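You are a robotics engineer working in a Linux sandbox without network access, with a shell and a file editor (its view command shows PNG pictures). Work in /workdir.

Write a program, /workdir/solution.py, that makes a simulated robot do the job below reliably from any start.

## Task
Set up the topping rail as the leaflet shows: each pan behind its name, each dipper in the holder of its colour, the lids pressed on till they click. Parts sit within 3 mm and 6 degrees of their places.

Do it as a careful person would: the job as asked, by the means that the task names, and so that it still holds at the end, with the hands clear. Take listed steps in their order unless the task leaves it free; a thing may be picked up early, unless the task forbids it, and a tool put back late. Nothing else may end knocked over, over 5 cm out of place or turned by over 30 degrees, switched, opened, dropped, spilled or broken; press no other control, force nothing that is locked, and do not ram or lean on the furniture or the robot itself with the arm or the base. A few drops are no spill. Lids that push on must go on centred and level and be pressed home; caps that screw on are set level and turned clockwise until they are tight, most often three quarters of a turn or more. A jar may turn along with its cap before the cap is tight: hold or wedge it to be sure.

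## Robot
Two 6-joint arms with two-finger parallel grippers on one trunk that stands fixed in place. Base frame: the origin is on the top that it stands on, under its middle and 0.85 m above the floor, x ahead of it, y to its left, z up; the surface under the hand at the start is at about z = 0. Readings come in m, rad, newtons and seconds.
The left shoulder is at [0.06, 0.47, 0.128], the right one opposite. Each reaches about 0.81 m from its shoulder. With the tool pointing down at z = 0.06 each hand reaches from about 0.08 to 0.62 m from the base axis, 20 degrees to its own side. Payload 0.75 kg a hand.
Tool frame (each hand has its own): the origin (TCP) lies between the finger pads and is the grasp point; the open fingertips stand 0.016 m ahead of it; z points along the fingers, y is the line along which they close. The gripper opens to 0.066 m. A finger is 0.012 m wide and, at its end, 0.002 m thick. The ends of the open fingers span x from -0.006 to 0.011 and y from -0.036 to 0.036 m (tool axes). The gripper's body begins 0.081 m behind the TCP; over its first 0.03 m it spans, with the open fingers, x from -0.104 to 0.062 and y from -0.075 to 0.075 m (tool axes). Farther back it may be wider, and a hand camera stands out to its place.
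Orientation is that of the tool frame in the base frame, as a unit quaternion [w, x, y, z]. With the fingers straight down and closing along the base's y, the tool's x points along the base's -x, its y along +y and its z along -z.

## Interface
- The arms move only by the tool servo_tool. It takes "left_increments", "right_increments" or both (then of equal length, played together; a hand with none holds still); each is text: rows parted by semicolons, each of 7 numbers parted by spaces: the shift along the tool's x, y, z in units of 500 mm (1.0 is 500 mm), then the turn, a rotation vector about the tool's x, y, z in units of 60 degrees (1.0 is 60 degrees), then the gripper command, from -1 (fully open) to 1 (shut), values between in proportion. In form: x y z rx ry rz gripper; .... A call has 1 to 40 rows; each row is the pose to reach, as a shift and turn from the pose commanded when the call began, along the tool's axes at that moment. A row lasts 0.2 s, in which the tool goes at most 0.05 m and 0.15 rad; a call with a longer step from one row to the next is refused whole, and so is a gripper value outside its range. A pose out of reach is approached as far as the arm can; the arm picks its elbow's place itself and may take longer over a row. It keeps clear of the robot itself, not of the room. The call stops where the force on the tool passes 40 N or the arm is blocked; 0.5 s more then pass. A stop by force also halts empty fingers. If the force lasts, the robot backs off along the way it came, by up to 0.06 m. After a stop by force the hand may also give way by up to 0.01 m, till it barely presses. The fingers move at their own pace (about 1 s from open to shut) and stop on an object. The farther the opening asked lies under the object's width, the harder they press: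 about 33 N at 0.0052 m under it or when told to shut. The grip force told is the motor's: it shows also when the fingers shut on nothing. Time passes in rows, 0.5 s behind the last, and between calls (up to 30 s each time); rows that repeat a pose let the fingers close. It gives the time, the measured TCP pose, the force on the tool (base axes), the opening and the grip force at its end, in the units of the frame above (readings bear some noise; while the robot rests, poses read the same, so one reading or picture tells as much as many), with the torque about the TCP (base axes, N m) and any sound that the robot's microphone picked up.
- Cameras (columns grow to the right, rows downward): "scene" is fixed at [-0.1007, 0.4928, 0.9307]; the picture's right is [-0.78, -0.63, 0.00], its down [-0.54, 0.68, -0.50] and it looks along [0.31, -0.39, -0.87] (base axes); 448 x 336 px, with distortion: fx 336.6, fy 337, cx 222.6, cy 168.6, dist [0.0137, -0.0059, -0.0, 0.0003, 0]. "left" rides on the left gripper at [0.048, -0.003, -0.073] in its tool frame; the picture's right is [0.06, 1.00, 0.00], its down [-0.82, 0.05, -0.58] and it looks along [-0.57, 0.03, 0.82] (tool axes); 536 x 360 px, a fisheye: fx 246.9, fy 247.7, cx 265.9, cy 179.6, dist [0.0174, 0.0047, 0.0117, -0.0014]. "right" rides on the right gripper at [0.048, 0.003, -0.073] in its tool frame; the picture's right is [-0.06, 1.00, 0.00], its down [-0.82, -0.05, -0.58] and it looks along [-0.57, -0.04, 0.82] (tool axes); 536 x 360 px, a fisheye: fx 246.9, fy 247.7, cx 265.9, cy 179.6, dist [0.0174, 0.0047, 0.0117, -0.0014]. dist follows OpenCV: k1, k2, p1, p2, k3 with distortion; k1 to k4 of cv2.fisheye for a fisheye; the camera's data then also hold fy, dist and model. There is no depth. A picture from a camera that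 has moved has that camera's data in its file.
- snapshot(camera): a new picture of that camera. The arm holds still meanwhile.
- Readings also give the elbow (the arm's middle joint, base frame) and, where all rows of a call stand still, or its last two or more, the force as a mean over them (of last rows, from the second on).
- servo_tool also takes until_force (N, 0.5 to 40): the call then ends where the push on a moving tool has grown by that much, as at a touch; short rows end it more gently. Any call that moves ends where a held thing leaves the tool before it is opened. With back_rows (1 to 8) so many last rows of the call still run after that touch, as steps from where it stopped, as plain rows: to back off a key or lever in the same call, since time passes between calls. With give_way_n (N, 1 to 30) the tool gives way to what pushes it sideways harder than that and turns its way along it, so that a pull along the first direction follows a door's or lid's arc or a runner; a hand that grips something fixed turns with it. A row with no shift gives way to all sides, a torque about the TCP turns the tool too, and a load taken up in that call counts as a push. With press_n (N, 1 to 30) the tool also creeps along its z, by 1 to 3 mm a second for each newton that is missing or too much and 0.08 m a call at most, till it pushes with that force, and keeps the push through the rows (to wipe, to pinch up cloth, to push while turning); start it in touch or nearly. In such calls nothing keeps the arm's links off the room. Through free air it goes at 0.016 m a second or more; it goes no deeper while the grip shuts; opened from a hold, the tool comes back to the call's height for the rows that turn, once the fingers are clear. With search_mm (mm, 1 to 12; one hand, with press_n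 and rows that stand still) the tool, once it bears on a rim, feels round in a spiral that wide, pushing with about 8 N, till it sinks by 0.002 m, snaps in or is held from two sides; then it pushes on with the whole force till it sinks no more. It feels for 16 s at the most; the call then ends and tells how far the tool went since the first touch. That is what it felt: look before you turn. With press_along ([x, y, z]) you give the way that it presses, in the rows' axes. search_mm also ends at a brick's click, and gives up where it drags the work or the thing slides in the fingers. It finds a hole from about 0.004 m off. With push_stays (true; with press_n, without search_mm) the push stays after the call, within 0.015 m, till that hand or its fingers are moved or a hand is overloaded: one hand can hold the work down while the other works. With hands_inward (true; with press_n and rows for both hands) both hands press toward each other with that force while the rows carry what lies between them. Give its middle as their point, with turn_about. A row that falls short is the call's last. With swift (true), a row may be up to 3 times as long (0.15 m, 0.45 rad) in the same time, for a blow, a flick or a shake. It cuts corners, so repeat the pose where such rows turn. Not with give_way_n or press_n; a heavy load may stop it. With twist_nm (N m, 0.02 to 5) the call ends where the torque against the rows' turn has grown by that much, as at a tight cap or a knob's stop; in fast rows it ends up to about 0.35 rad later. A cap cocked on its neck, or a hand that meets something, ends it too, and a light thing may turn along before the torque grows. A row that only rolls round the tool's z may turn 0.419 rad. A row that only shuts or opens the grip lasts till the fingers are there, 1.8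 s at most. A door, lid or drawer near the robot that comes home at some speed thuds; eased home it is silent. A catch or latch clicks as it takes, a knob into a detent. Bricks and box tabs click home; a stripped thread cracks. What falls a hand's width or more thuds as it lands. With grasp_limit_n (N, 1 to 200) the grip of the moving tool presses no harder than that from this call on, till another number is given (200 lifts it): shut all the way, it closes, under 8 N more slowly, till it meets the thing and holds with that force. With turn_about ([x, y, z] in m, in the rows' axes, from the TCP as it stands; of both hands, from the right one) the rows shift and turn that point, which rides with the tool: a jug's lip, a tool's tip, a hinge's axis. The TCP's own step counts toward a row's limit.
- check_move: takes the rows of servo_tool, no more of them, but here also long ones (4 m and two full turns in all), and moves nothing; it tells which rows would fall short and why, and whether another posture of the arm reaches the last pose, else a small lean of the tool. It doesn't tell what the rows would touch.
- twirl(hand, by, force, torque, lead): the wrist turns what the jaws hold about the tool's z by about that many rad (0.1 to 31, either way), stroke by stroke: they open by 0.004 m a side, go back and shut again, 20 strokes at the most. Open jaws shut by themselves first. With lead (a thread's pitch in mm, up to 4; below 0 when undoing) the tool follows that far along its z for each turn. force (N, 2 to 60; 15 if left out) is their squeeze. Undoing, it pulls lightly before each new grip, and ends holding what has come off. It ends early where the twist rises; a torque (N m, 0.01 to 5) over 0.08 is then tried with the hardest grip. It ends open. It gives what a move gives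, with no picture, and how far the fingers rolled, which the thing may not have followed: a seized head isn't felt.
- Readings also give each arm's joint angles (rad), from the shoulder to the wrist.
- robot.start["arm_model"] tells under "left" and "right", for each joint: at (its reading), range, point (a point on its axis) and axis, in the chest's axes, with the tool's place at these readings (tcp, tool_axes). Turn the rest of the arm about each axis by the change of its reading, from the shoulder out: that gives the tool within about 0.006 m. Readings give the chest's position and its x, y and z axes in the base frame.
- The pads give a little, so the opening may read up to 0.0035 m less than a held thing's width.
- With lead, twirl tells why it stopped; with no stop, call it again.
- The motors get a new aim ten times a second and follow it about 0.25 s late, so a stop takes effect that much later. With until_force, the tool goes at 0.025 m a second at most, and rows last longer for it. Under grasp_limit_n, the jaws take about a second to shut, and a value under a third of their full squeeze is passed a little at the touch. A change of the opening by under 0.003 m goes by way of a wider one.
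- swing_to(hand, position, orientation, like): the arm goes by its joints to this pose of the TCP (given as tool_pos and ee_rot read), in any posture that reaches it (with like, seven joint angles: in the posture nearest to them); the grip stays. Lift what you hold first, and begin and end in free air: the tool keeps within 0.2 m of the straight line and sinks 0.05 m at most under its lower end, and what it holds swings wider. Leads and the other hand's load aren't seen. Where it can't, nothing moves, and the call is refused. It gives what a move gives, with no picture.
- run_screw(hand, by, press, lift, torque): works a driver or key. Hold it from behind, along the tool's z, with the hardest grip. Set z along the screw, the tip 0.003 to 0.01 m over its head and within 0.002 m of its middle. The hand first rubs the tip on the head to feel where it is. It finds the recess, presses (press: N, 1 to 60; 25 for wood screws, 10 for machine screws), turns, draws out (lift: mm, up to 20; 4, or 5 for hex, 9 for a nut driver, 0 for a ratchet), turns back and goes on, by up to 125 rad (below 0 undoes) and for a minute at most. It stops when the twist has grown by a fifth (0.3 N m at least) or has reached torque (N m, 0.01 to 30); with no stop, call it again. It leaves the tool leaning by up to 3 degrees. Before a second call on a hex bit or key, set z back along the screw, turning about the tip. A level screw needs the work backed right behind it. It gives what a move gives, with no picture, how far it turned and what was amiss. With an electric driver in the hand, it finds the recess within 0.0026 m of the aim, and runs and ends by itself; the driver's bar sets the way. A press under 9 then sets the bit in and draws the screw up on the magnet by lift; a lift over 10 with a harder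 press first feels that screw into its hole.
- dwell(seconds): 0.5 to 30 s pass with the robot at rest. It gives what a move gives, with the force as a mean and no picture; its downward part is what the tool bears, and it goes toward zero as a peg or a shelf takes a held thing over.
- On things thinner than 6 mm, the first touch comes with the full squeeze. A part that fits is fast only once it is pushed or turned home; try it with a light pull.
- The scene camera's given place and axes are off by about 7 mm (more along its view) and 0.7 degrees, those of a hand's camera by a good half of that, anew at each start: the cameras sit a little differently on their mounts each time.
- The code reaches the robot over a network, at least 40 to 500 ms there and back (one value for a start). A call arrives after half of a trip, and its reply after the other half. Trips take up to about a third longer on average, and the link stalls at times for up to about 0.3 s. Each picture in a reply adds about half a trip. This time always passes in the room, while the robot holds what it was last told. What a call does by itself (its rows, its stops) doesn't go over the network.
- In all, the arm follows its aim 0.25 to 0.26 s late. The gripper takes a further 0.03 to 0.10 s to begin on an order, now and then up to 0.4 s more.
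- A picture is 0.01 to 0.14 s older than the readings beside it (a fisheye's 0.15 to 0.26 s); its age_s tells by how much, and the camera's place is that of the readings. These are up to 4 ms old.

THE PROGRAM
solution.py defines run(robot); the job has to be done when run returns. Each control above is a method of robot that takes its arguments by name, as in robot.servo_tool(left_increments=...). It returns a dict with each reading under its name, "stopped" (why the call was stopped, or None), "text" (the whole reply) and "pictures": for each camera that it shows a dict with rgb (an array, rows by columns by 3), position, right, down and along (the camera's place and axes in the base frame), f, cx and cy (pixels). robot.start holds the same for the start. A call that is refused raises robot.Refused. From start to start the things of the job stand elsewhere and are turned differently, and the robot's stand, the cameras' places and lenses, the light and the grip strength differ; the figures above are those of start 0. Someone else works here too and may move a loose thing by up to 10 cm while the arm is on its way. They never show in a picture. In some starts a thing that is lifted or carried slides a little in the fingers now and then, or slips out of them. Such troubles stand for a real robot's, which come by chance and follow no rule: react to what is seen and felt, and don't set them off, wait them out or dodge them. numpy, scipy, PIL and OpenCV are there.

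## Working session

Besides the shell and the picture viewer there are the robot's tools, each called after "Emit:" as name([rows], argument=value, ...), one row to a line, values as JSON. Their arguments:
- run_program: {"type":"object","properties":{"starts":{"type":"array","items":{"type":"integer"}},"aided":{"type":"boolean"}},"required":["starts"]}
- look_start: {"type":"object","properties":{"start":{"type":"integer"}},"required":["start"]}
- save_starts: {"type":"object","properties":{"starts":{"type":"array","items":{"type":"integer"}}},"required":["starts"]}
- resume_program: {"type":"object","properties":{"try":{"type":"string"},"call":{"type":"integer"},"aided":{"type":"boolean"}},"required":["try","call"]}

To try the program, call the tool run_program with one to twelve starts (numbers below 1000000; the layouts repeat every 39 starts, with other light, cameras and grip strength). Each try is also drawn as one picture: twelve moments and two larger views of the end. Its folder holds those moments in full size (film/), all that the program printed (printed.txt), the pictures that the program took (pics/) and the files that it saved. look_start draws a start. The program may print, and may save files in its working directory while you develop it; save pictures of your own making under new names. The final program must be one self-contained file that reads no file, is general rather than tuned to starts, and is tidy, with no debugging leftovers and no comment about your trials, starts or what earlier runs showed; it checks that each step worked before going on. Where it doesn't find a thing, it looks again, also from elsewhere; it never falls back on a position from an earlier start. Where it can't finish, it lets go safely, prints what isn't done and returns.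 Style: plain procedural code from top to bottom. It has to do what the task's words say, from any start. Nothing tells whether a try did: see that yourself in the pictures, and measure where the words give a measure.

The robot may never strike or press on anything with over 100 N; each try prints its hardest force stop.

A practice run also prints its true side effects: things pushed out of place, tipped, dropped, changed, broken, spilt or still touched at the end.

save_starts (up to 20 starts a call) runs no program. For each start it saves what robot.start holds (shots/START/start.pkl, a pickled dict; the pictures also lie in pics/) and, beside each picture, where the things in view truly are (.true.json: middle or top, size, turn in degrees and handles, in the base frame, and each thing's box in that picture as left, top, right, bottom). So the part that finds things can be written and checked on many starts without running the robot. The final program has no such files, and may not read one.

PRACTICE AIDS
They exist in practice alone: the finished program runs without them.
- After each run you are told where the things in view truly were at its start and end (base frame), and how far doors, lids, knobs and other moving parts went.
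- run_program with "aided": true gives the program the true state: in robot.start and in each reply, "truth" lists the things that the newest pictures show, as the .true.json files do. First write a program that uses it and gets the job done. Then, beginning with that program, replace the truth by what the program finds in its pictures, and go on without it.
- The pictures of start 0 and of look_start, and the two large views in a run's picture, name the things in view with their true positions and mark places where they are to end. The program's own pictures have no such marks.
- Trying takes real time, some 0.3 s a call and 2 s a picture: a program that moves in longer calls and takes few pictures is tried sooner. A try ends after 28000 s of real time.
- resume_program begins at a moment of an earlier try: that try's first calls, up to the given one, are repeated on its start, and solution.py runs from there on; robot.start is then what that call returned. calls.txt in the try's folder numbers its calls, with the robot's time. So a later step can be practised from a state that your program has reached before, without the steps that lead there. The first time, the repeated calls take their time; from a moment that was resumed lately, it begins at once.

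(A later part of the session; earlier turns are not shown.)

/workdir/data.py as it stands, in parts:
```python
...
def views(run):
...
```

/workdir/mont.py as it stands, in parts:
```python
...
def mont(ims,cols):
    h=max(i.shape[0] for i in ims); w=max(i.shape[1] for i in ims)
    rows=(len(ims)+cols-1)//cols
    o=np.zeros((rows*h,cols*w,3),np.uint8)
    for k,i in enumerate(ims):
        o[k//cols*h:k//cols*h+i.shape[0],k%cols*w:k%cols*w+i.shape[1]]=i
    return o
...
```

```bash
cd /workdir; cat src/f_move.py src/g_survey.py
```

```text
# ---------------------------------------------------------------- room for the hand

HAND_BODY = np.vstack([shell(*part) for part in (box(0.016, 0.075, -0.1, -0.074), box(0.028, 0.03, -0.15, -0.095, -0.01),
                                                 box(0.033, 0.022, -0.135, -0.09, -0.072),
                                                 box(0.02, 0.011, -0.097, -0.069, 0.041))])
PARKED = {hand: pose((0.27, 0.47 * SIDE[hand], 0.27), pointing(0)) for hand in HANDS}
MAST = (pose(), *box(0.15, 0.048, 0, 1.0, -0.102))
COUNTER = (pose(), *box(2, 2, -1, 0))
FEET = [(flat(*SHOULDER[hand][:2], 0, yaw), *part) for hand in HANDS for yaw in (0, np.pi / 4)
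        for part in (box(0.1, 0.04, 0, 0.02), box(0.04, 0.1, 0, 0.02), box(0.07, 0.03, 0, 0.15), box(0.03, 0.07, 0, 0.15))]


def stacked(solids):
    """Boxes as arrays of axes, middles and half sizes."""
    return (np.array([T[:3, :3] for T, _, _ in solids]), np.array([carry(T, (a + b) / 2) for T, a, b in solids]),
            np.array([(b - a) / 2 for _, a, b in solids]))


def distances(points, boxes):
    """Each point's distance from the nearest box (below zero inside); far boxes count as 0.05 m away."""
    axes, middles, halves = boxes
    low, high = points.min(0), points.max(0)
    reach = (np.abs(axes) @ halves[..., None])[..., 0] + (high - low) / 2 + 0.05
    near = (np.abs(middles - (low + high) / 2) < reach).all(1)
    beyond = np.abs((points - middles[near, None]) @ axes[near]) - halves[near, None]
    return (np.linalg.norm(np.maximum(beyond, 0), axis=2) + np.minimum(beyond.max(2), 0)).min(0, initial=0.05)


def obstacles(job, hand, but=None):
    """Everything but one thing that this hand must keep off, with the other arm parked."""
    solids = [MAST, COUNTER, (pose(), *box(0.22, 0.085, 0.13, 0.7, 0.16, -0.47 * SIDE[hand]))] + FEET
    solids += [(thing["pose"], *part) for thing in job["things"] if thing is not but for part in thing["shape"]["solid"]]
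    return stacked(solids)


def finger_room(T, opening, boxes):
    return distances(carry(T, np.vstack([finger_points(opening, side) for side in (-1, 1)])), boxes).min()


def arm_room(job, hand, T, boxes):
    """Clearance of the hand's body, the wrist and the forearm."""
    elbow = elbow_and_tool(hand, motor_joints(hand, T, job["errors"][hand]))[0]
    wrist = carry(T, [0, 0, -WRIST_TO_TCP])
    links = np.vstack([carry(T, [0, 0, -0.17]), np.linspace(wrist, elbow, 9)[:7]])
    return min(distances(carry(T, HAND_BODY), boxes).min(), distances(links, boxes).min() - 0.033)


def strain(job, hand, T):
    """How awkward a pose is for the arm: 0 when easy, infinite when out of reach."""
    joints = motor_joints(hand, T, job["errors"][hand])
    if np.minimum(joints - JOINT_LOW, JOINT_HIGH - joints).min() < 0.1 or joints[2] < 0.55 or joints[4] < 0.3:
        return np.inf
    return 4 * max(0.0, 1 - joints[2]) ** 2 + max(0.0, 0.7 - joints[4])


# ---------------------------------------------------------------- ways

def polar(job, hand, T):
    """A pose as bearing and distance from the shoulder, height, roll (the wrist's way round) and lean."""
    x, y = T[:2, 3] - SHOULDER[hand][:2]
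    M, bearing = T[:3, :3] @ pointing(0), np.arctan2(y, x)
    wrist = SIDE[hand] * motor_joints(hand, T, job["errors"][hand])[5]
    roll = wrist + (yaw_of(M) - bearing - wrist + np.pi) % (2 * np.pi) - np.pi
    return np.r_[bearing, np.hypot(x, y), T[2, 3], roll, Rotation.from_matrix(spin(2, -yaw_of(M)) @ M).as_rotvec()[:2]]


def from_polar(hand, p):
    place = np.r_[SHOULDER[hand][:2] + p[1] * np.array([np.cos(p[0]), np.sin(p[0])]), p[2]]
    return pose(place, spin(2, p[0] + p[3]) @ Rotation.from_rotvec([p[4], p[5], 0]).as_matrix() @ pointing(0))


def way_through(hand, stops, stride=0.03):
    way = []
    for a, b in zip(stops, stops[1:]):
        d = b - a
        rows = max(np.linalg.norm([d[0] * max(a[1], b[1]), d[1], d[2]]) / stride,
                   np.linalg.norm([d[0] + d[3], d[4], d[5]]) / 0.125, abs(d[3]) / 0.15, 1)
        way += [from_polar(hand, p) for p in np.linspace(a, b, int(np.ceil(rows)) + 1)[1:]]
    return way


def find_way(job, hand, start, goal, boxes, opening, load=None):
    """Poses from start to goal that keep clear, with the load's points (tool frame) too; None if there are none."""
    def room(T):
        gaps = [arm_room(job, hand, T, boxes), finger_room(T, opening, boxes)]
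        return min(gaps if load is None else gaps + [distances(carry(T, load), boxes).min()])

    ends = [polar(job, hand, T) for T in (start, goal)]
    least = [min(room(T), 0.016) - 0.003 for T in (start, goal)]
    hang = FINGERTIP if load is None else max(FINGERTIP, start[2, 3] - carry(start, load)[:, 2].min())
    choices = [[]] + [[np.r_[p[0], min(p[1], radius), max(p[2], height + hang), p[3:]] for p in ends]
                      for height in (0.15, 0.12, 0.19) for radius in (1.0, 0.5, 0.44, 0.38)]
    for between in choices:
        way = way_through(hand, ends[:1] + between + ends[1:])
        if all(strain(job, hand, T) < np.inf for T in way) and all(
                room(T) >= min(0.013, *(gap_there + 0.2 * np.linalg.norm(T[:3, 3] - end[:3, 3])
                                        for gap_there, end in zip(least, (start, goal)))) for T in way):
            return way
    return None


# ---------------------------------------------------------------- moving
# The joints stick, so each is aimed a little beyond its goal, and farther while it stays short.

STICKING = np.array([4, 12, 8, 4, 6, 5]) * 1e-3
CLOSE_ENOUGH = np.array([0.5, 0.6, 0.8, 1.5, 1.5, 2.0]) * 1e-3


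class Trouble(Exception):
    """A step that didn't work."""


def call(job, control, **arguments):
    reply = getattr(job["robot"], control)(**arguments)
    job["reading"].update(reply)
    return reply


def read_pose(job, hand):
    w, x, y, z = job["reading"][hand + "_ee_rot"]
    return pose(job["reading"][hand + "_tool_pos"], Rotation.from_quat([x, y, z, w]).as_matrix())


def read_joints(job, hand):
    return joints_at(hand, nudged(read_pose(job, hand), job["offset"][hand]))


def read_opening(job, hand):
    return job["reading"][hand + "_grip_width"]


def tool_now(job, hand):
    return true_tool(hand, read_joints(job, hand), job["errors"][hand])


def play(job, hand, aims, **options):
    """Sends the motors through these poses. Gives the reason of a stop, or None."""
    rows, last = [], job["aim"][hand]
    for aim in aims:
        step = gap(aim, last)
        count = int(max(np.linalg.norm(step[:3]) / 0.048, np.linalg.norm(step[3:]) / 0.145)) + 1
        rows += [nudged(last, step * (k + 1) / count) for k in range(count)]
        last = aim
    grip = np.clip(1 - 2 * job["opening"][hand] / WIDEST, -1, 1)
    for first in range(0, len(rows), 20):
        steps = [gap(inverse(job["aim"][hand]) @ T, pose()) for T in rows[first:first + 20]]
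        text = ";".join(" ".join(f"{v:.5f}" for v in (*s[:3] / 0.5, *np.degrees(s[3:]) / 60, grip)) for s in steps)
        stopped = call(job, "servo_tool", **{hand + "_increments": text}, **options)["stopped"]
        job["aim"][hand] = rows[first:first + 20][-1]
        if stopped:
            note("STOP", hand, stopped, job["reading"]["text"]) #dbg
            job["aim"][hand] = read_pose(job, hand)
            job["goal"][hand] = tool_now(job, hand)
            return stopped
    return None


def follow(job, hand, way, pause=0):
    """Moves the tool through true poses."""
    joints = [motor_joints(hand, T, job["errors"][hand]) for T in way]
    now = read_joints(job, hand)
    pull, short = joints_at(hand, job["aim"][hand]) - now, joints[-1] - (joints[-2] if len(way) > 1 else now)
    lead = np.sign(short) * np.clip(pull * np.sign(short), 0.6 * STICKING, 3 * STICKING)
    if np.abs(joints[-1] - now).max() > 0.15:
        lead = np.sign(short) * 0.6 * STICKING
    lead = np.where(np.abs(joints[-1] - now) < CLOSE_ENOUGH, 0.5 * np.clip(pull, -STICKING, STICKING), lead)
    job["goal"][hand] = way[-1]
    stopped = play(job, hand, [tool_at(hand, q + lead) for q in joints + joints[-1:] * pause])
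    if stopped:
        raise Trouble(f"the {hand} arm was stopped: {stopped}")


def slide(job, hand, goal, stride=0.012):
    """A short, straight move."""
    start = job["goal"][hand]
    step = gap(goal, start)
    count = int(max(np.linalg.norm(step[:3]) / stride, np.linalg.norm(step[3:]) / 0.08)) + 1
    follow(job, hand, [nudged(start, step * (k + 1) / count) for k in range(count)])


def settle(job, hand, goal, within=0.001, tries=8):
    """Moves to goal and corrects until the tool is there. Tells whether it is."""
    for _ in range(tries):
        slide(job, hand, goal)
        miss = gap(goal, tool_now(job, hand))
        note("  settle", miss * 1e3) #dbg
        if max(np.linalg.norm(miss[:2]), 0.6 * abs(miss[2]), 0.1 * np.linalg.norm(miss[3:])) < within:
            return True
    return False


def set_opening(job, hand, opening):
    job["opening"][hand] = opening
    if play(job, hand, [job["aim"][hand]] * 2):
        raise Trouble(f"the {hand} fingers were stopped")


def go(job, hand, goal):
    """Takes a hand to a pose round whatever is in the way, after parking the other one."""
    other = HANDS[hand == "left"]
    if goal is not PARKED[hand] and job["goal"][other] is not PARKED[other]:
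        go(job, other, PARKED[other])
    held = job["held"][hand]
    load = carry(held["in_hand"], held["shape"]["hull"]) if held else None
    way = find_way(job, hand, job["goal"][hand], goal, obstacles(job, hand, held), read_opening(job, hand), load)
    if way is None:
        raise Trouble(f"no free way for the {hand} hand")
    follow(job, hand, way[:-1] + [goal], pause=2)


def look(job, hand):
    picture = call(job, "snapshot", camera=hand)["pictures"][hand]
    view = make_view(picture, hand, read_opening(job, hand), job["errors"][hand])
    offset = gap(tool_at(hand, view["joints"]), read_pose(job, hand))
    job["offset"][hand] = 0.7 * job["offset"][hand] + 0.3 * offset
    view["call"] = job["robot"].count #dbg
    return view


# ---------------------------------------------------------------- calibration on the rail

RAIL = SHAPES["rail", None]
SIGHTING_NOISE = np.diag([0.0003 ** 2] * 3 + [0.0012 ** 2] * 3)


def rail_by_rings(view):
    """The rail's pose in one view of an uncalibrated camera, found from its red and yellow holders."""
    ring, hole = circle(0, 0, 0.027, 0.0225), np.vstack([circle(0, 0, 0.027, r, n=8) for r in (0.008, 0.036)])
    red, yellow = (candidates([view], [(colour, ring, 1), (colour, hole, -1)], [], {}, 4, yaws=[0])
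                   for colour in ("red", "yellow"))
    fits = []
    for red_merit, at_red in red:
        for yellow_merit, at_yellow in yellow:
            x, y = (at_red - at_yellow)[:2, 3]
            if min(red_merit, yellow_merit) > 0.25 and abs(np.hypot(x, y) - 0.09) < 0.014:
                guess = flat(*at_yellow[:2, 3], 0, np.arctan2(y, x)) @ pose((0, -HOLDER_Y, 0))
                fits.append(fit([view], RAIL, guess, spread_of(0.004, 0.01, 3, 2.5)))
    return max(fits, key=lambda found: found[2], default=(None, None, 0.0))


def rail_slopes(hand, joints, errors, seen):
    """How the rail's pose as a camera sees it changes with all that is calibrated."""
    base, J = true_camera(hand, joints, errors) @ seen, np.zeros((6, 37))
    for k, step in enumerate(1e-5 * np.eye(17)):
        J[:, 17 * HANDS.index(hand) + k] = gap(true_camera(hand, joints, errors + step) @ seen, base) / 1e-5
    J[[0, 1, 5], [34, 35, 36]] = -1
    return base, J


def calibrate(job, rail, sightings):
    """Fits both arms' errors and the rail's pose to the sightings. Gives their covariance and each misfit."""
    stiffness = np.r_[ERROR_SIZES, ERROR_SIZES, 1, 1, 1] ** -2.0
    for _ in range(5):
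        H, misfits = np.diag(stiffness), []
        pull = -stiffness * np.r_[job["errors"]["left"], job["errors"]["right"], 0, 0, 0]
        for hand, joints, seen, information in sightings:
            there, J = rail_slopes(hand, joints, job["errors"][hand], seen)
            miss, W = gap(there, rail["pose"]), np.linalg.solve(np.eye(6) + information @ SIGHTING_NOISE, information)
            misfits.append(miss @ W @ miss)
            W = W / (1 + misfits[-1] / 20)
            H, pull = H + J.T @ W @ J, pull - J.T @ W @ miss
        step = np.linalg.solve(H, pull)
        job["errors"] = {hand: job["errors"][hand] + step[17 * k:17 * k + 17] for k, hand in enumerate(HANDS)}
        rail["pose"] = nudged(rail["pose"], np.r_[step[34:36], 0, 0, 0, step[36]])
    return np.linalg.inv(H), np.array(misfits)


def camera_at(place, axes):
    """The tool pose that has the camera at this place."""
    return pose(np.array(place) - axes @ [0.048, 0, -0.073], axes)


def viewpoints(job, hand, target, count, distances_away, seed):
    """Safe poses of varied roll and lean from which the hand's camera sees a point."""
    random, boxes, found = np.random.default_rng(seed), obstacles(job, hand), []
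    for k in range(count):
        for attempt in range(200):
            roll = 2 * np.pi * (k + random.uniform(-0.02, 0.02) * attempt + 0.5) / count - np.pi
            bearing = np.arctan2(*(target - SHOULDER[hand])[1::-1])
            axes = pointing(bearing + roll, random.uniform(-0.5, 0.3), random.uniform(-0.35, 0.35))
            sight = axes @ spin(1, -random.uniform(0.2, 0.4)) @ UP
            T = camera_at(target - random.uniform(*distances_away) * sight, axes)
            if (T[2, 3] > 0.165 and strain(job, hand, T) < 0.4 and arm_room(job, hand, T, boxes) > 0.03
                    and overreach(job, T) < max(0.0, target[0] - back_line(job)) + 0.001):
                found.append(T)
                break
    return found


def back_line(job):
    """Whatever isn't part of the job stands at the back of the counter, in line with the leaflet."""
    return min((thing["pose"][0, 3] - 0.03 for thing in job["things"] if thing["kind"] == "leaflet"), default=0.47)


def overreach(job, T):
    points = carry(T, HAND_BODY)
    return max(0.0, points[points[:, 2] < 0.36, 0].max(initial=0.0) - back_line(job))


def tour(job, hand, poses):
    """Views from as many of the poses as the hand can get to."""
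    for T in poses:
        if strain(job, hand, T) < np.inf:
            try:
                go(job, hand, T)
            except Trouble as trouble:
                note("tour", trouble) #dbg
                continue
            yield look(job, hand)


def new_thing(kind, colour, T):
    return {"kind": kind, "colour": colour, "shape": SHAPES[kind, colour], "pose": T, "place": None}


def learn_arms(job):
    """Finds the rail and calibrates each arm on pictures of it. Gives the pictures."""
    views, sightings, rail, covariance = [], [], None, None
    for hand in HANDS:
        good = 0
        for attempt in range(5):
            middle = carry(rail["pose"], [0, 0, 0.04]) if rail else np.array([0.32, -0.04 + 0.04 * attempt, 0.04])
            for view in tour(job, hand, viewpoints(job, hand, middle, 5, (0.22, 0.33), attempt)):
                views.append(view)
                share = 0.0
                if any(sighting[0] == hand for sighting in sightings):
                    J = rail_slopes(hand, view["joints"], job["errors"][hand], inverse(view["camera"]) @ rail["pose"])[1]
                    T, information, share = fit([view], RAIL, rail["pose"], 2 * J @ covariance @ J.T + 9 * SIGHTING_NOISE)
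                if share < 0.6:
                    T, information, share = rail_by_rings(view)
                note("cal", hand, view["call"], share) #dbg
                if share >= 0.6:
                    if rail is None:
                        rail = new_thing("rail", None, flat(*T[:2, 3], 0, yaw_of(T)))
                        job["things"].append(rail)
                    sightings.append((hand, view["joints"], inverse(view["camera"]) @ T, information))
                    covariance, misfits = calibrate(job, rail, sightings)
                    good = sum(sighting[0] == hand and misfit < 25 for sighting, misfit in zip(sightings, misfits))
            if good >= 9:
                break
        if good < 5:
            raise Trouble(f"the {hand} camera didn't find the rail")
    note("misfits", misfits, "rail", rail["pose"][:2, 3], np.degrees(yaw_of(rail["pose"])), job["errors"]["left"] * 1e3, job["errors"]["right"] * 1e3) #dbg
    job["rail"] = rail
    return [dict(view, camera=true_camera(view["hand"], view["joints"], job["errors"][view["hand"]])) for view in views]


# ---------------------------------------------------------------- the survey

# Where the camera goes (x, y, z) and the hand's yaw and lean in degrees.
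SURVEY = {"left": [(0.27, 0.10, 0.35, 0, -15), (0.37, 0.12, 0.30, 20, 0), (0.36, 0.30, 0.34, 0, -15),
                   (0.25, 0.40, 0.34, 0, -15), (0.17, 0.25, 0.33, -60, -25), (0.10, 0.24, 0.33, -130, -20),
                   (0.17, 0.06, 0.33, -160, -20), (0.33, 0.09, 0.30, -110, -15)],
          "right": [(0.27, -0.11, 0.35, 0, -15), (0.38, -0.13, 0.30, -20, 0), (0.47, -0.32, 0.33, 0, -10),
                    (0.40, -0.56, 0.33, 0, -15), (0.28, -0.52, 0.33, -20, -20), (0.28, -0.32, 0.33, 30, -20),
                    (0.12, -0.28, 0.33, 130, -20), (0.14, -0.10, 0.33, 160, -20), (0.33, -0.13, 0.30, 110, -15)]}
WANTED = {("leaflet", None): 1, **{("pan", colour): 1 for colour in SLOT_X}, ("pack", None): 2, ("lid", None): 3,
          **{("dipper", colour): 1 for colour in SLOT_X}, ("bar", None): 2}


def survey_poses(hand, shift=0.0):
    return [camera_at((x - shift, y, z), pointing(np.radians(yaw) + 10 * shift, np.radians(lean)))
            for x, y, z, yaw, lean in SURVEY[hand]]


def screens(job, but=None):
    """The opaque boxes of all things but one."""
    return [solid for thing in job["things"] if thing is not but for solid in solids_of(thing["shape"], thing["pose"])]


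def best_views(views, shape, T, others, count=5):
    def worth(view):
        away = np.linalg.norm(view["camera"][:3, 3] - T[:3, 3])
        return len(visible_edges(view, shape, T, others)[0]) / away ** 2 if away < 0.6 else 0

    return sorted(views, key=worth)[-count:]


def cap_first(views, T, others):
    """An ice pack's pose, turned so that its x points to the white cap."""
    votes = []
    for end in (T, T @ flat(0, 0, 0, np.pi)):
        votes.append(0.0)
        points = carry(end, [[0.059, y, 0.015] for y in (-0.002, 0.002, -0.015, 0.015)])
        for view in views:
            pixels = to_pixels(view, view["camera"], points)[:, None]
            blocks = others + solids_of(SHAPES["pack", None], T)
            if look_up(view["clear"], pixels).min() > 0.99 and not shadowed(view["camera"][:3, 3], points, blocks).any():
                tone = look_up(view["soft"], pixels)[:, 0]
                votes[-1] += np.abs(tone[:2].mean(0) - tone[2:].mean(0)).mean()
    note("cap", votes) #dbg
    return T if votes[0] >= votes[1] else T @ flat(0, 0, 0, np.pi)


def search(job, views):
    """Adds the wanted things that the views show and that aren't known yet. Gives the kinds still missing."""
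    maps, missing = {}, []
    for (kind, colour), wanted in WANTED.items():
        wanted -= sum((thing["kind"], thing["colour"]) == (kind, colour) for thing in job["things"])
        if wanted == 0:
            continue
        shape, others, found = SHAPES[kind, colour], screens(job), []
        taken = stacked([MAST] + FEET + [(thing["pose"], *part) for thing in job["things"]
                                         for part in thing["shape"]["solid"]])
        for merit, T in candidates(views, shape["marks"], solids_of(RAIL, job["rail"]["pose"]), maps, 25):
            if merit < 0.5 or len(found) > wanted + 3 or distances(carry(T, shape["core"]), taken).min() < 0:
                continue
            tall = kind in ("dipper", "leaflet")
            spread = spread_of(0.003, 0.003, 3 if kind == "pack" else 0.5, 6 if tall else 3)
            T, _, share = fit(best_views(views, shape, T, others), shape, T, spread, others)
            note("  cand", kind, colour, T[:3, 3] * 1e3, round(np.degrees(yaw_of(T))), "%.2f %.2f" % (merit, share)) #dbg
            if merit + share > (1.1 if kind == "leaflet" else 1.3):
                found.append((merit + share, T))
        for _, T in sorted(found, key=lambda entry: -entry[0]):
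            twin = any(np.linalg.norm(thing["pose"][:2, 3] - T[:2, 3]) < 0.02 for thing in job["things"])
            if wanted and not twin:
                job["things"].append(new_thing(kind, colour, cap_first(views, T, others) if kind == "pack" else T))
                wanted -= 1
        missing += [(kind, colour)] * wanted
    return missing
```

```bash
cd /workdir; cat lib.py; cat explib.py; cat data.py; cat mont.py; ls runs; ls runs/007_start40 | head; ls shots/0 shots/0/pics; cat shots/0/pics/*scene*.true.json | head -60; nproc
```

```text
import pickle,glob,time,sys
import kin,data,ba
from mont import mont
for f in sorted(glob.glob('src/*.py')): exec(compile(open(f).read(),f,'exec'))
np.set_printoptions(precision=2,suppress=True,linewidth=200)
def key_of(t):
    n=t['name']
    if 'pitcher' in n or not any(k in n for k in ('rail','pan','ice pack','support bar','dipper')): return None
    if 'leaflet' in n: return ('leaflet',None)
    if 'lid' in n: return ('lid',None)
    if 'pan' in n: return ('pan',{'t':'black','m':'yellow','r':'red'}[n[0]])
    return ({'topping rail':'rail','ice pack':'pack','support bar':'bar','dipper':'dipper'}[n],None)
def truth_pose(t):
    T=flat(t['centre'][0],t['centre'][1],t['foot_top_z'][0],np.radians(t['yaw']));return T@pose({'pack':(-.003,0,0),'dipper':(0,-.002,0),'leaflet':(0,-.0965,0)}.get(key_of(t)[0],(0,0,0)))
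def truths(V):
    O=[]
    for v in V:
        for t in v['truth'] or []:
            if key_of(t) and all(np.linalg.norm(truth_pose(t)[:3,3]-o[1][:3,3])>.005 for o in O): O.append((key_of(t),truth_pose(t)))
    return O
def draw(view,items,scale=2,others=()):
    im=cv2.resize(np.uint8((view['rgb'][...,::-1]/255.)**.7*255),None,fx=scale,fy=scale,interpolation=cv2.INTER_CUBIC)
    for (shape,T),c in zip(items,[(0,255,0),(0,0,255),(255,255,0),(255,0,255)]*9):
        for a in visible_edges(view,shape,T,list(others))[1]: cv2.circle(im,tuple(np.int32(np.round((a+.5)*scale-.5))),1,c,-1)
    return im
def note(*a):
    if VERB: print(*a)
VERB=True
import numpy as np, pickle, time
from scipy.spatial.transform import Rotation as Rot
LOG=[]
def q2R(q): return Rot.from_quat([q[1],q[2],q[3],q[0]]).as_matrix()
def R2q(R):
    q=Rot.from_matrix(R).as_quat(); return [q[3],q[0],q[1],q[2]]
def down(yaw=0,pitch=0,roll=0):
    # yaw: direction the camera looks to (deg); pitch>0 leans the fingers that way
    return Rot.from_euler('z',yaw,degrees=True).as_matrix()@np.diag([-1.,1,-1])@Rot.from_euler('YX',[-pitch,roll],degrees=True).as_matrix()
class E:
    def __init__(s,robot):
        s.r=robot; s.last=robot.start; s.grip={'left':-1,'right':-1}; s.log('start',robot.start)
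        s.cmd={h:s.pose(h) for h in ('left','right')}
    def log(s,tag,r):
        LOG.append((tag,r)); s.last={**s.last,**r}
    def pose(s,h): return np.array(s.last[h+'_tool_pos']),q2R(s.last[h+'_ee_rot'])
    def go(s,h,p,R,grip=None,tag='go',hold=0,step=0.04,**kw):
        p0,R0=s.cmd[h]; p=np.array(p,float)
        if grip is not None: s.grip[h]=grip
        d=R0.T@(p-p0); rv=Rot.from_matrix(R0.T@R).as_rotvec()
        n=int(max(1,np.ceil(np.linalg.norm(d)/step),np.ceil(np.linalg.norm(rv)/0.14)))
        rows=[np.r_[d*k/n/0.5,rv*k/n/np.radians(60),s.grip[h]] for k in list(range(1,n+1))+[n]*hold]
        t=time.time()
        r=s.r.servo_tool(**{h+'_increments':';'.join(' '.join('%.5f'%v for v in row) for row in rows)},**kw)
        s.cmd[h]=(p,R); s.log(tag,r)
        pm,Rm=s.pose(h)
        print(tag,h,'n',n,'t',r['time'],'real %.1f'%(time.time()-t),'err',np.round((pm-p)*1000,1),np.round(np.degrees(Rot.from_matrix(Rm@R.T).as_rotvec()),1),'F',r[h+'_force'],'w',r[h+'_grip_width'],r['stopped'],list(r.get('pictures',{})))
        return r
    def snap(s,c,tag='snap'):
        r=s.r.snapshot(camera=c); s.log(tag,r); return r
    def save(s): pickle.dump(LOG,open('log.pkl','wb'))
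def goj(e,h,p,R,grip=None,tag='go',hold=0,**kw):
    p0,R0=e.cmd[h]; q0=ik(h,p0,R0); q1=ik(h,p,R); assert q1 is not None,(p,R)
    if grip is not None: e.grip[h]=grip
    n=1
    while True:
        P=[fk(h,q0+(q1-q0)*k/n) for k in range(n+1)]
        P=[(p0+(np.array(p)-p0)*k/n,P[k][1]) for k in range(n+1)]
        if all(np.linalg.norm(P[k+1][0]-P[k][0])<0.045 and Rot.from_matrix(P[k][1].T@P[k+1][1]).magnitude()<0.14 for k in range(n)): break
        n+=1
    P=P[1:]+[P[-1]]*hold
    while P:
        p0,R0=e.cmd[h]; C=P[:20];P=P[20:]
        rows=[np.r_[R0.T@(a-p0)/0.5,Rot.from_matrix(R0.T@B).as_rotvec()/np.radians(60),e.grip[h]] for a,B in C]
        r=e.r.servo_tool(**{h+'_increments':';'.join(' '.join('%.5f'%v for v in row) for row in rows)},**kw)
        e.cmd[h]=C[-1]; e.log(tag,r)
    pm,Rm=e.pose(h)
    if r['stopped']: print(tag,h,'n',n,'t',r['time'],'err',np.round((pm-p)*1000,1),np.round(np.degrees(Rot.from_matrix(Rm@R.T).as_rotvec()),1),'F',r[h+'_force'],'w',r[h+'_grip_width'],r['stopped'])
    return r
import pickle,numpy as np
from kin import *
from explib import q2R
def views(run):
    L=pickle.load(open(f'runs/{run}/log.pkl','rb'));last=None;out=[];prev={}
    for tag,r in L:
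        if 'time' in r:
            prev=last;last=r
        for c,p in r.get('pictures',{}).items():
            v=dict(tag=tag,cam=c,pic=p,truth=r.get('truth'),last=last,prev=prev)
            if c!='scene':
                v['p']=np.array(last[c+'_tool_pos']);v['R']=q2R(last[c+'_ee_rot']);v['q']=joints(last,c);v['w']=last[c+'_grip_width']
            out.append(v)
    return out
import sys,cv2,numpy as np
def mont(ims,cols):
    h=max(i.shape[0] for i in ims); w=max(i.shape[1] for i in ims)
    rows=(len(ims)+cols-1)//cols
    o=np.zeros((rows*h,cols*w,3),np.uint8)
    for k,i in enumerate(ims):
        o[k//cols*h:k//cols*h+i.shape[0],k%cols*w:k%cols*w+i.shape[1]]=i
    return o
if __name__=='__main__':
    out=sys.argv[1]; cols=int(sys.argv[2]); s=float(sys.argv[3])
    ims=[]
    for f in sys.argv[4:]:
        i=cv2.imread(f); i=cv2.resize(i,None,fx=s,fy=s,interpolation=cv2.INTER_CUBIC if s>1 else cv2.INTER_AREA)
        cv2.putText(i,f[-28:],(3,12),0,0.4,(0,255,255),1); ims.append(i)
    cv2.imwrite(out,mont(ims,cols))
002_start1
004_start0
005_start0
005_start13
005_start7
006_start0
007_start40
007_start41
007_start42
007_start46
007_start58
007_start60
007_start67
007_start74
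008_start0
008_start13
008_start7
calls.txt
film
film.png
log.pkl
pics
printed.txt
solution.py
shots/0:
pics
start.pkl

shots/0/pics:
000_left.json
000_left.png
000_left.true.json
000_right.json
000_right.png
000_right.true.json
000_scene.json
000_scene.png
000_scene.true.json
{"time_s": 0.0, "things": [{"name": "topping rail", "centre": [0.335, 0.041, 0.043], "size": [0.281, 0.176, 0.085], "yaw": -90.0, "tilt": 0, "foot_top_z": [0.0, 0.085], "box": [151, 92, 251, 190]}, {"name": "tapioca pan", "centre": [0.421, 0.324, 0.033], "size": [0.088, 0.108, 0.053], "yaw": -78.0, "tilt": 0, "foot_top_z": [0.006, 0.059], "box": [99, 167, 136, 204]}, {"name": "dipper", "centre": [0.3, -0.161, 0.064], "size": [0.038, 0.042, 0.115], "yaw": -89.0, "tilt": 0, "foot_top_z": [0.006, 0.121], "box": [244, 87, 255, 118]}, {"name": "mango jelly pan", "centre": [0.244, 0.435, 0.033], "size": [0.088, 0.108, 0.053], "yaw": -82.0, "tilt": 0, "foot_top_z": [0.006, 0.059], "box": [111, 229, 150, 273]}, {"name": "dipper", "centre": [0.362, -0.16, 0.064], "size": [0.038, 0.042, 0.115], "yaw": -89.0, "tilt": 0, "foot_top_z": [0.006, 0.121], "box": [229, 79, 240, 109]}, {"name": "red bean pan", "centre": [0.398, 0.452, 0.033], "size": [0.088, 0.108, 0.053], "yaw": -79.0, "tilt": 0, "foot_top_z": [0.006, 0.059], "box": [68, 202, 115, 243]}, {"name": "dipper", "centre": [0.238, -0.162, 0.064], "size": [0.038, 0.042, 0.115], "yaw": -89.0, "tilt": 0, "foot_top_z": [0.006, 0.121], "box": [258, 96, 270, 126]}, {"name": "ice pack", "centre": [0.133, 0.103, 0.011], "size": [0.114, 0.054, 0.022], "yaw": -58.0, "tilt": 0, "foot_top_z": [0.0, 0.022], "box": [232, 174, 253, 211]}, {"name": "support bar", "centre": [0.289, -0.219, 0.013], "size": [0.014, 0.114, 0.014], "yaw": -89.0, "tilt": 0, "foot_top_z": [0.006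, 0.02], "box": [247, 95, 275, 113]}, {"name": "ice pack", "centre": [0.481, 0.029, 0.011], "size": [0.114, 0.054, 0.022], "yaw": -82.0, "tilt": 0, "foot_top_z": [0.0, 0.022]}, {"name": "support bar", "centre": [0.144, -0.228, 0.007], "size": [0.014, 0.114, 0.014], "yaw": -176.0, "tilt": 0, "foot_top_z": [0.0, 0.014], "box": [287, 110, 306, 136]}, {"name": "pan lid", "centre": [0.447, -0.211, 0.02], "size": [0.088, 0.108, 0.028], "yaw": -89.0, "tilt": 0, "foot_top_z": [0.006, 0.034], "box": [209, 74, 240, 96]}, {"name": "pan lid", "centre": [0.43, -0.315, 0.02], "size": [0.088, 0.108, 0.028], "yaw": 90.0, "tilt": 0, "foot_top_z": [0.006, 0.034], "box": [227, 62, 261, 82]}, {"name": "pan lid", "centre": [0.292, -0.344, 0.02], "size": [0.088, 0.108, 0.028], "yaw": -89.0, "tilt": 0, "foot_top_z": [0.006, 0.034], "box": [262, 71, 295, 95]}, {"name": "right topping tray", "centre": [0.36, -0.263, 0.005], "size": [0.27, 0.31, 0.009], "yaw": -89.0, "tilt": 0, "foot_top_z": [0.0, 0.009], "box": [200, 53, 305, 132]}, {"name": "left topping tray", "centre": [0.33, 0.379, 0.005], "size": [0.27, 0.31, 0.009], "yaw": -80.0, "tilt": 0, "foot_top_z": [0.0, 0.009], "box": [61, 167, 200, 290]}]}2
```

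View /workdir/start0/pics/000_scene.png

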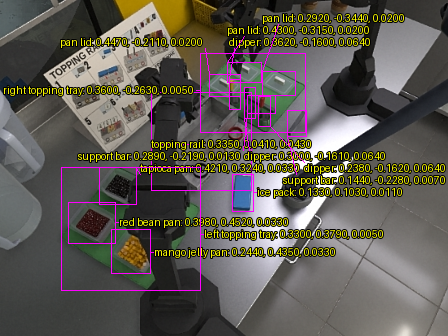

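```bash
cd /workdir; ls -t v | head -60; cat leaf.py | head -30
```

```text
a.png
b.png
c.png
from cal0 import *;from mont import mont
from scipy.optimize import minimize
from scipy.ndimage import map_coordinates
V=views('006_start0')
n=np.array([.0-.891,0.016,.454]);u=np.array([-.017,-1,0]);w=np.cross(n,u)
L,Li,yb,ybi,yf,yfi,H,zl,yl=.1405,.129,.088,.0757,-.0334,-.0213,.085,.022,-.088
def pts(E): return np.vstack([np.array(a)+(np.array(b)-a)*np.linspace(.05,.95,40)[:,None] for a,b in E])
def pr(x,P): q=np.c_[P,np.ones(len(P))]@np.r_[x,1].reshape(3,4).T;return q[:,:2]/q[:,2:]
ims=[]
for i,y0,sh,panel in ((3,.10,(0,0),2),(5,.10,(-1,-1),2),(7,0.0,None,3)):
    im=np.uint8(np.mean([ortho(V[k],np.array([.559+.51*.17,y0,.17]),u,-w,(-.06,.06),(-.045,.045),.00015,0) for k in (i,i+1)],0))
    g=np.log(im.astype(np.float32).max(2)+5);rid=lambda s:cv2.GaussianBlur(g,(0,0),s*2)-cv2.GaussianBlur(g,(0,0),s)
    E=[([-L,yf,H],[L,yf,H]),([-L,yf,H],[-L,yb,H]),([L,yf,H],[L,yb,H]),([-L,yf,H],[-L,yf,zl]),([L,yf,H],[L,yf,zl]),([L,yb,H],[L,yb,0]),([-L,yl,zl],[L,yl,zl]),([-L,yl,0],[L,yl,0]),([-L,yl,zl],[-L,yf,zl]),([L,yl,zl],[L,yf,zl]),([L,yl,0],[L,yb,0]),([-L,yl,0],[-L,yl,zl]),([L,yl,0],[L,yl,zl]),([.11,yb,H],[L,yb,H]),([-L,yf,zl],[L,yf,zl])]
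    P=pts(E);x0=np.array([1645,615,-30,380,384,-1062,-1333,357,0,0,0.]);sc=np.array([100,100,100,10,100,100,100,10,.1,.1,.1])
    score=lambda R,uv:-map_coordinates(R,uv[:,::-1].T,order=1,mode='nearest').mean()*100
    R=rid(4);b=min(((score(R,pr(x0,P)+[a,c]),a,c) for a in range(-80,80,3) for c in range(-60,60,3)));x=x0.copy();x[3]+=b[1];x[7]+=b[2]
    for s in (5,3,2): R=rid(s);x=x+sc*minimize(lambda d:score(R,pr(x+d*sc,P)),np.zeros(11),method='BFGS',options=dict(eps=1e-2)).x
    def pack(c,l,z,y=.0272,h=.027): 
        a,b=c-l,c+l;return [([a,y-h,z],[b,y-h,z]),([a,y+h,z],[b,y+h,z]),([a,y-h,z],[a,y+h,z]),([b,y-h,z],[b,y+h,z]),([a,y-h,z-.022],[b,y-h,z-.022]),([a,y-h,z],[a,y-h,z-.022]),([b,y-h,z],[b,y-h,z-.022])]
    if panel==2:
        f=lambda p:pts(pack(p[0],p[2],p[3])+pack(p[1],p[2],p[3]))
        z=min(np.arange(.08,.15,.001),key=lambda z:score(R,pr(x,f([-.063,.063,.055,z]))))
        p=minimize(lambda p:score(R,pr(x,f(p/1e3))),[-63,63,55,z*1e3],method='Nelder-Mead').x;print(p);Q=f(p/1e3)
    else:
        Q=pts([pack(c,.055,.028)[k] for c in (-.063,.063) for k in (1,2,3)])
    for a in pr(x,np.vstack([P[::3],Q[::3]])): cv2.circle(im,tuple(np.int32(np.round(a))),1,(0,255,0),-1)
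    ims.append(im[50:530,50:720])
cv2.imwrite('v/b.png',mont(ims[::2],2))
```

```bash
cd /workdir; python3 - <<'E'
import data,cv2
from mont import mont
V=data.views('006_start0')
print([(i,v['tag'],v['cam']) for i,v in enumerate(V)])
ims=[cv2.resize(V[i]['pic']['rgb'][...,::-1],None,fx=1.5,fy=1.5,interpolation=cv2.INTER_CUBIC) for i in (3,5,7,9)]
cv2.imwrite('v/a.png',mont(ims,2))
E
```

```text
[(0, 'start', 'scene'), (1, 'start', 'right'), (2, 'start', 'left'), (3, 'leaf', 'left'), (4, 'leaf', 'left'), (5, 'leaf', 'left'), (6, 'leaf', 'left'), (7, 'leaf', 'left'), (8, 'leaf', 'left'), (9, 'pan', 'left'), (10, 'pan', 'left'), (11, 'pan', 'left'), (12, 'pan', 'left'), (13, 'pan', 'left'), (14, 'pan', 'left'), (15, 'pan2', 'left'), (16, 'pan2', 'left'), (17, 'pan2', 'left'), (18, 'ice', 'left'), (19, 'ice', 'left'), (20, 'ice', 'left'), (21, 'ice', 'left'), (22, 'lid', 'right'), (23, 'lid', 'right'), (24, 'lid', 'right'), (25, 'lid', 'right'), (26, 'lid', 'right'), (27, 'dip', 'right'), (28, 'dip', 'right'), (29, 'dip', 'right'), (30, 'dip', 'right'), (31, 'dip', 'right'), (32, 'bar', 'right'), (33, 'bar', 'right'), (34, 'bar', 'right'), (35, 'bar', 'right'), (36, 'grip0', 'left'), (37, 'grip0', 'left'), (38, 'grip90', 'left'), (39, 'grip90', 'left'), (40, 'fing', 'right'), (41, 'fing', 'right'), (42, 'fing', 'right'), (43, 'fing', 'right'), (44, 'fing', 'right')]
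```

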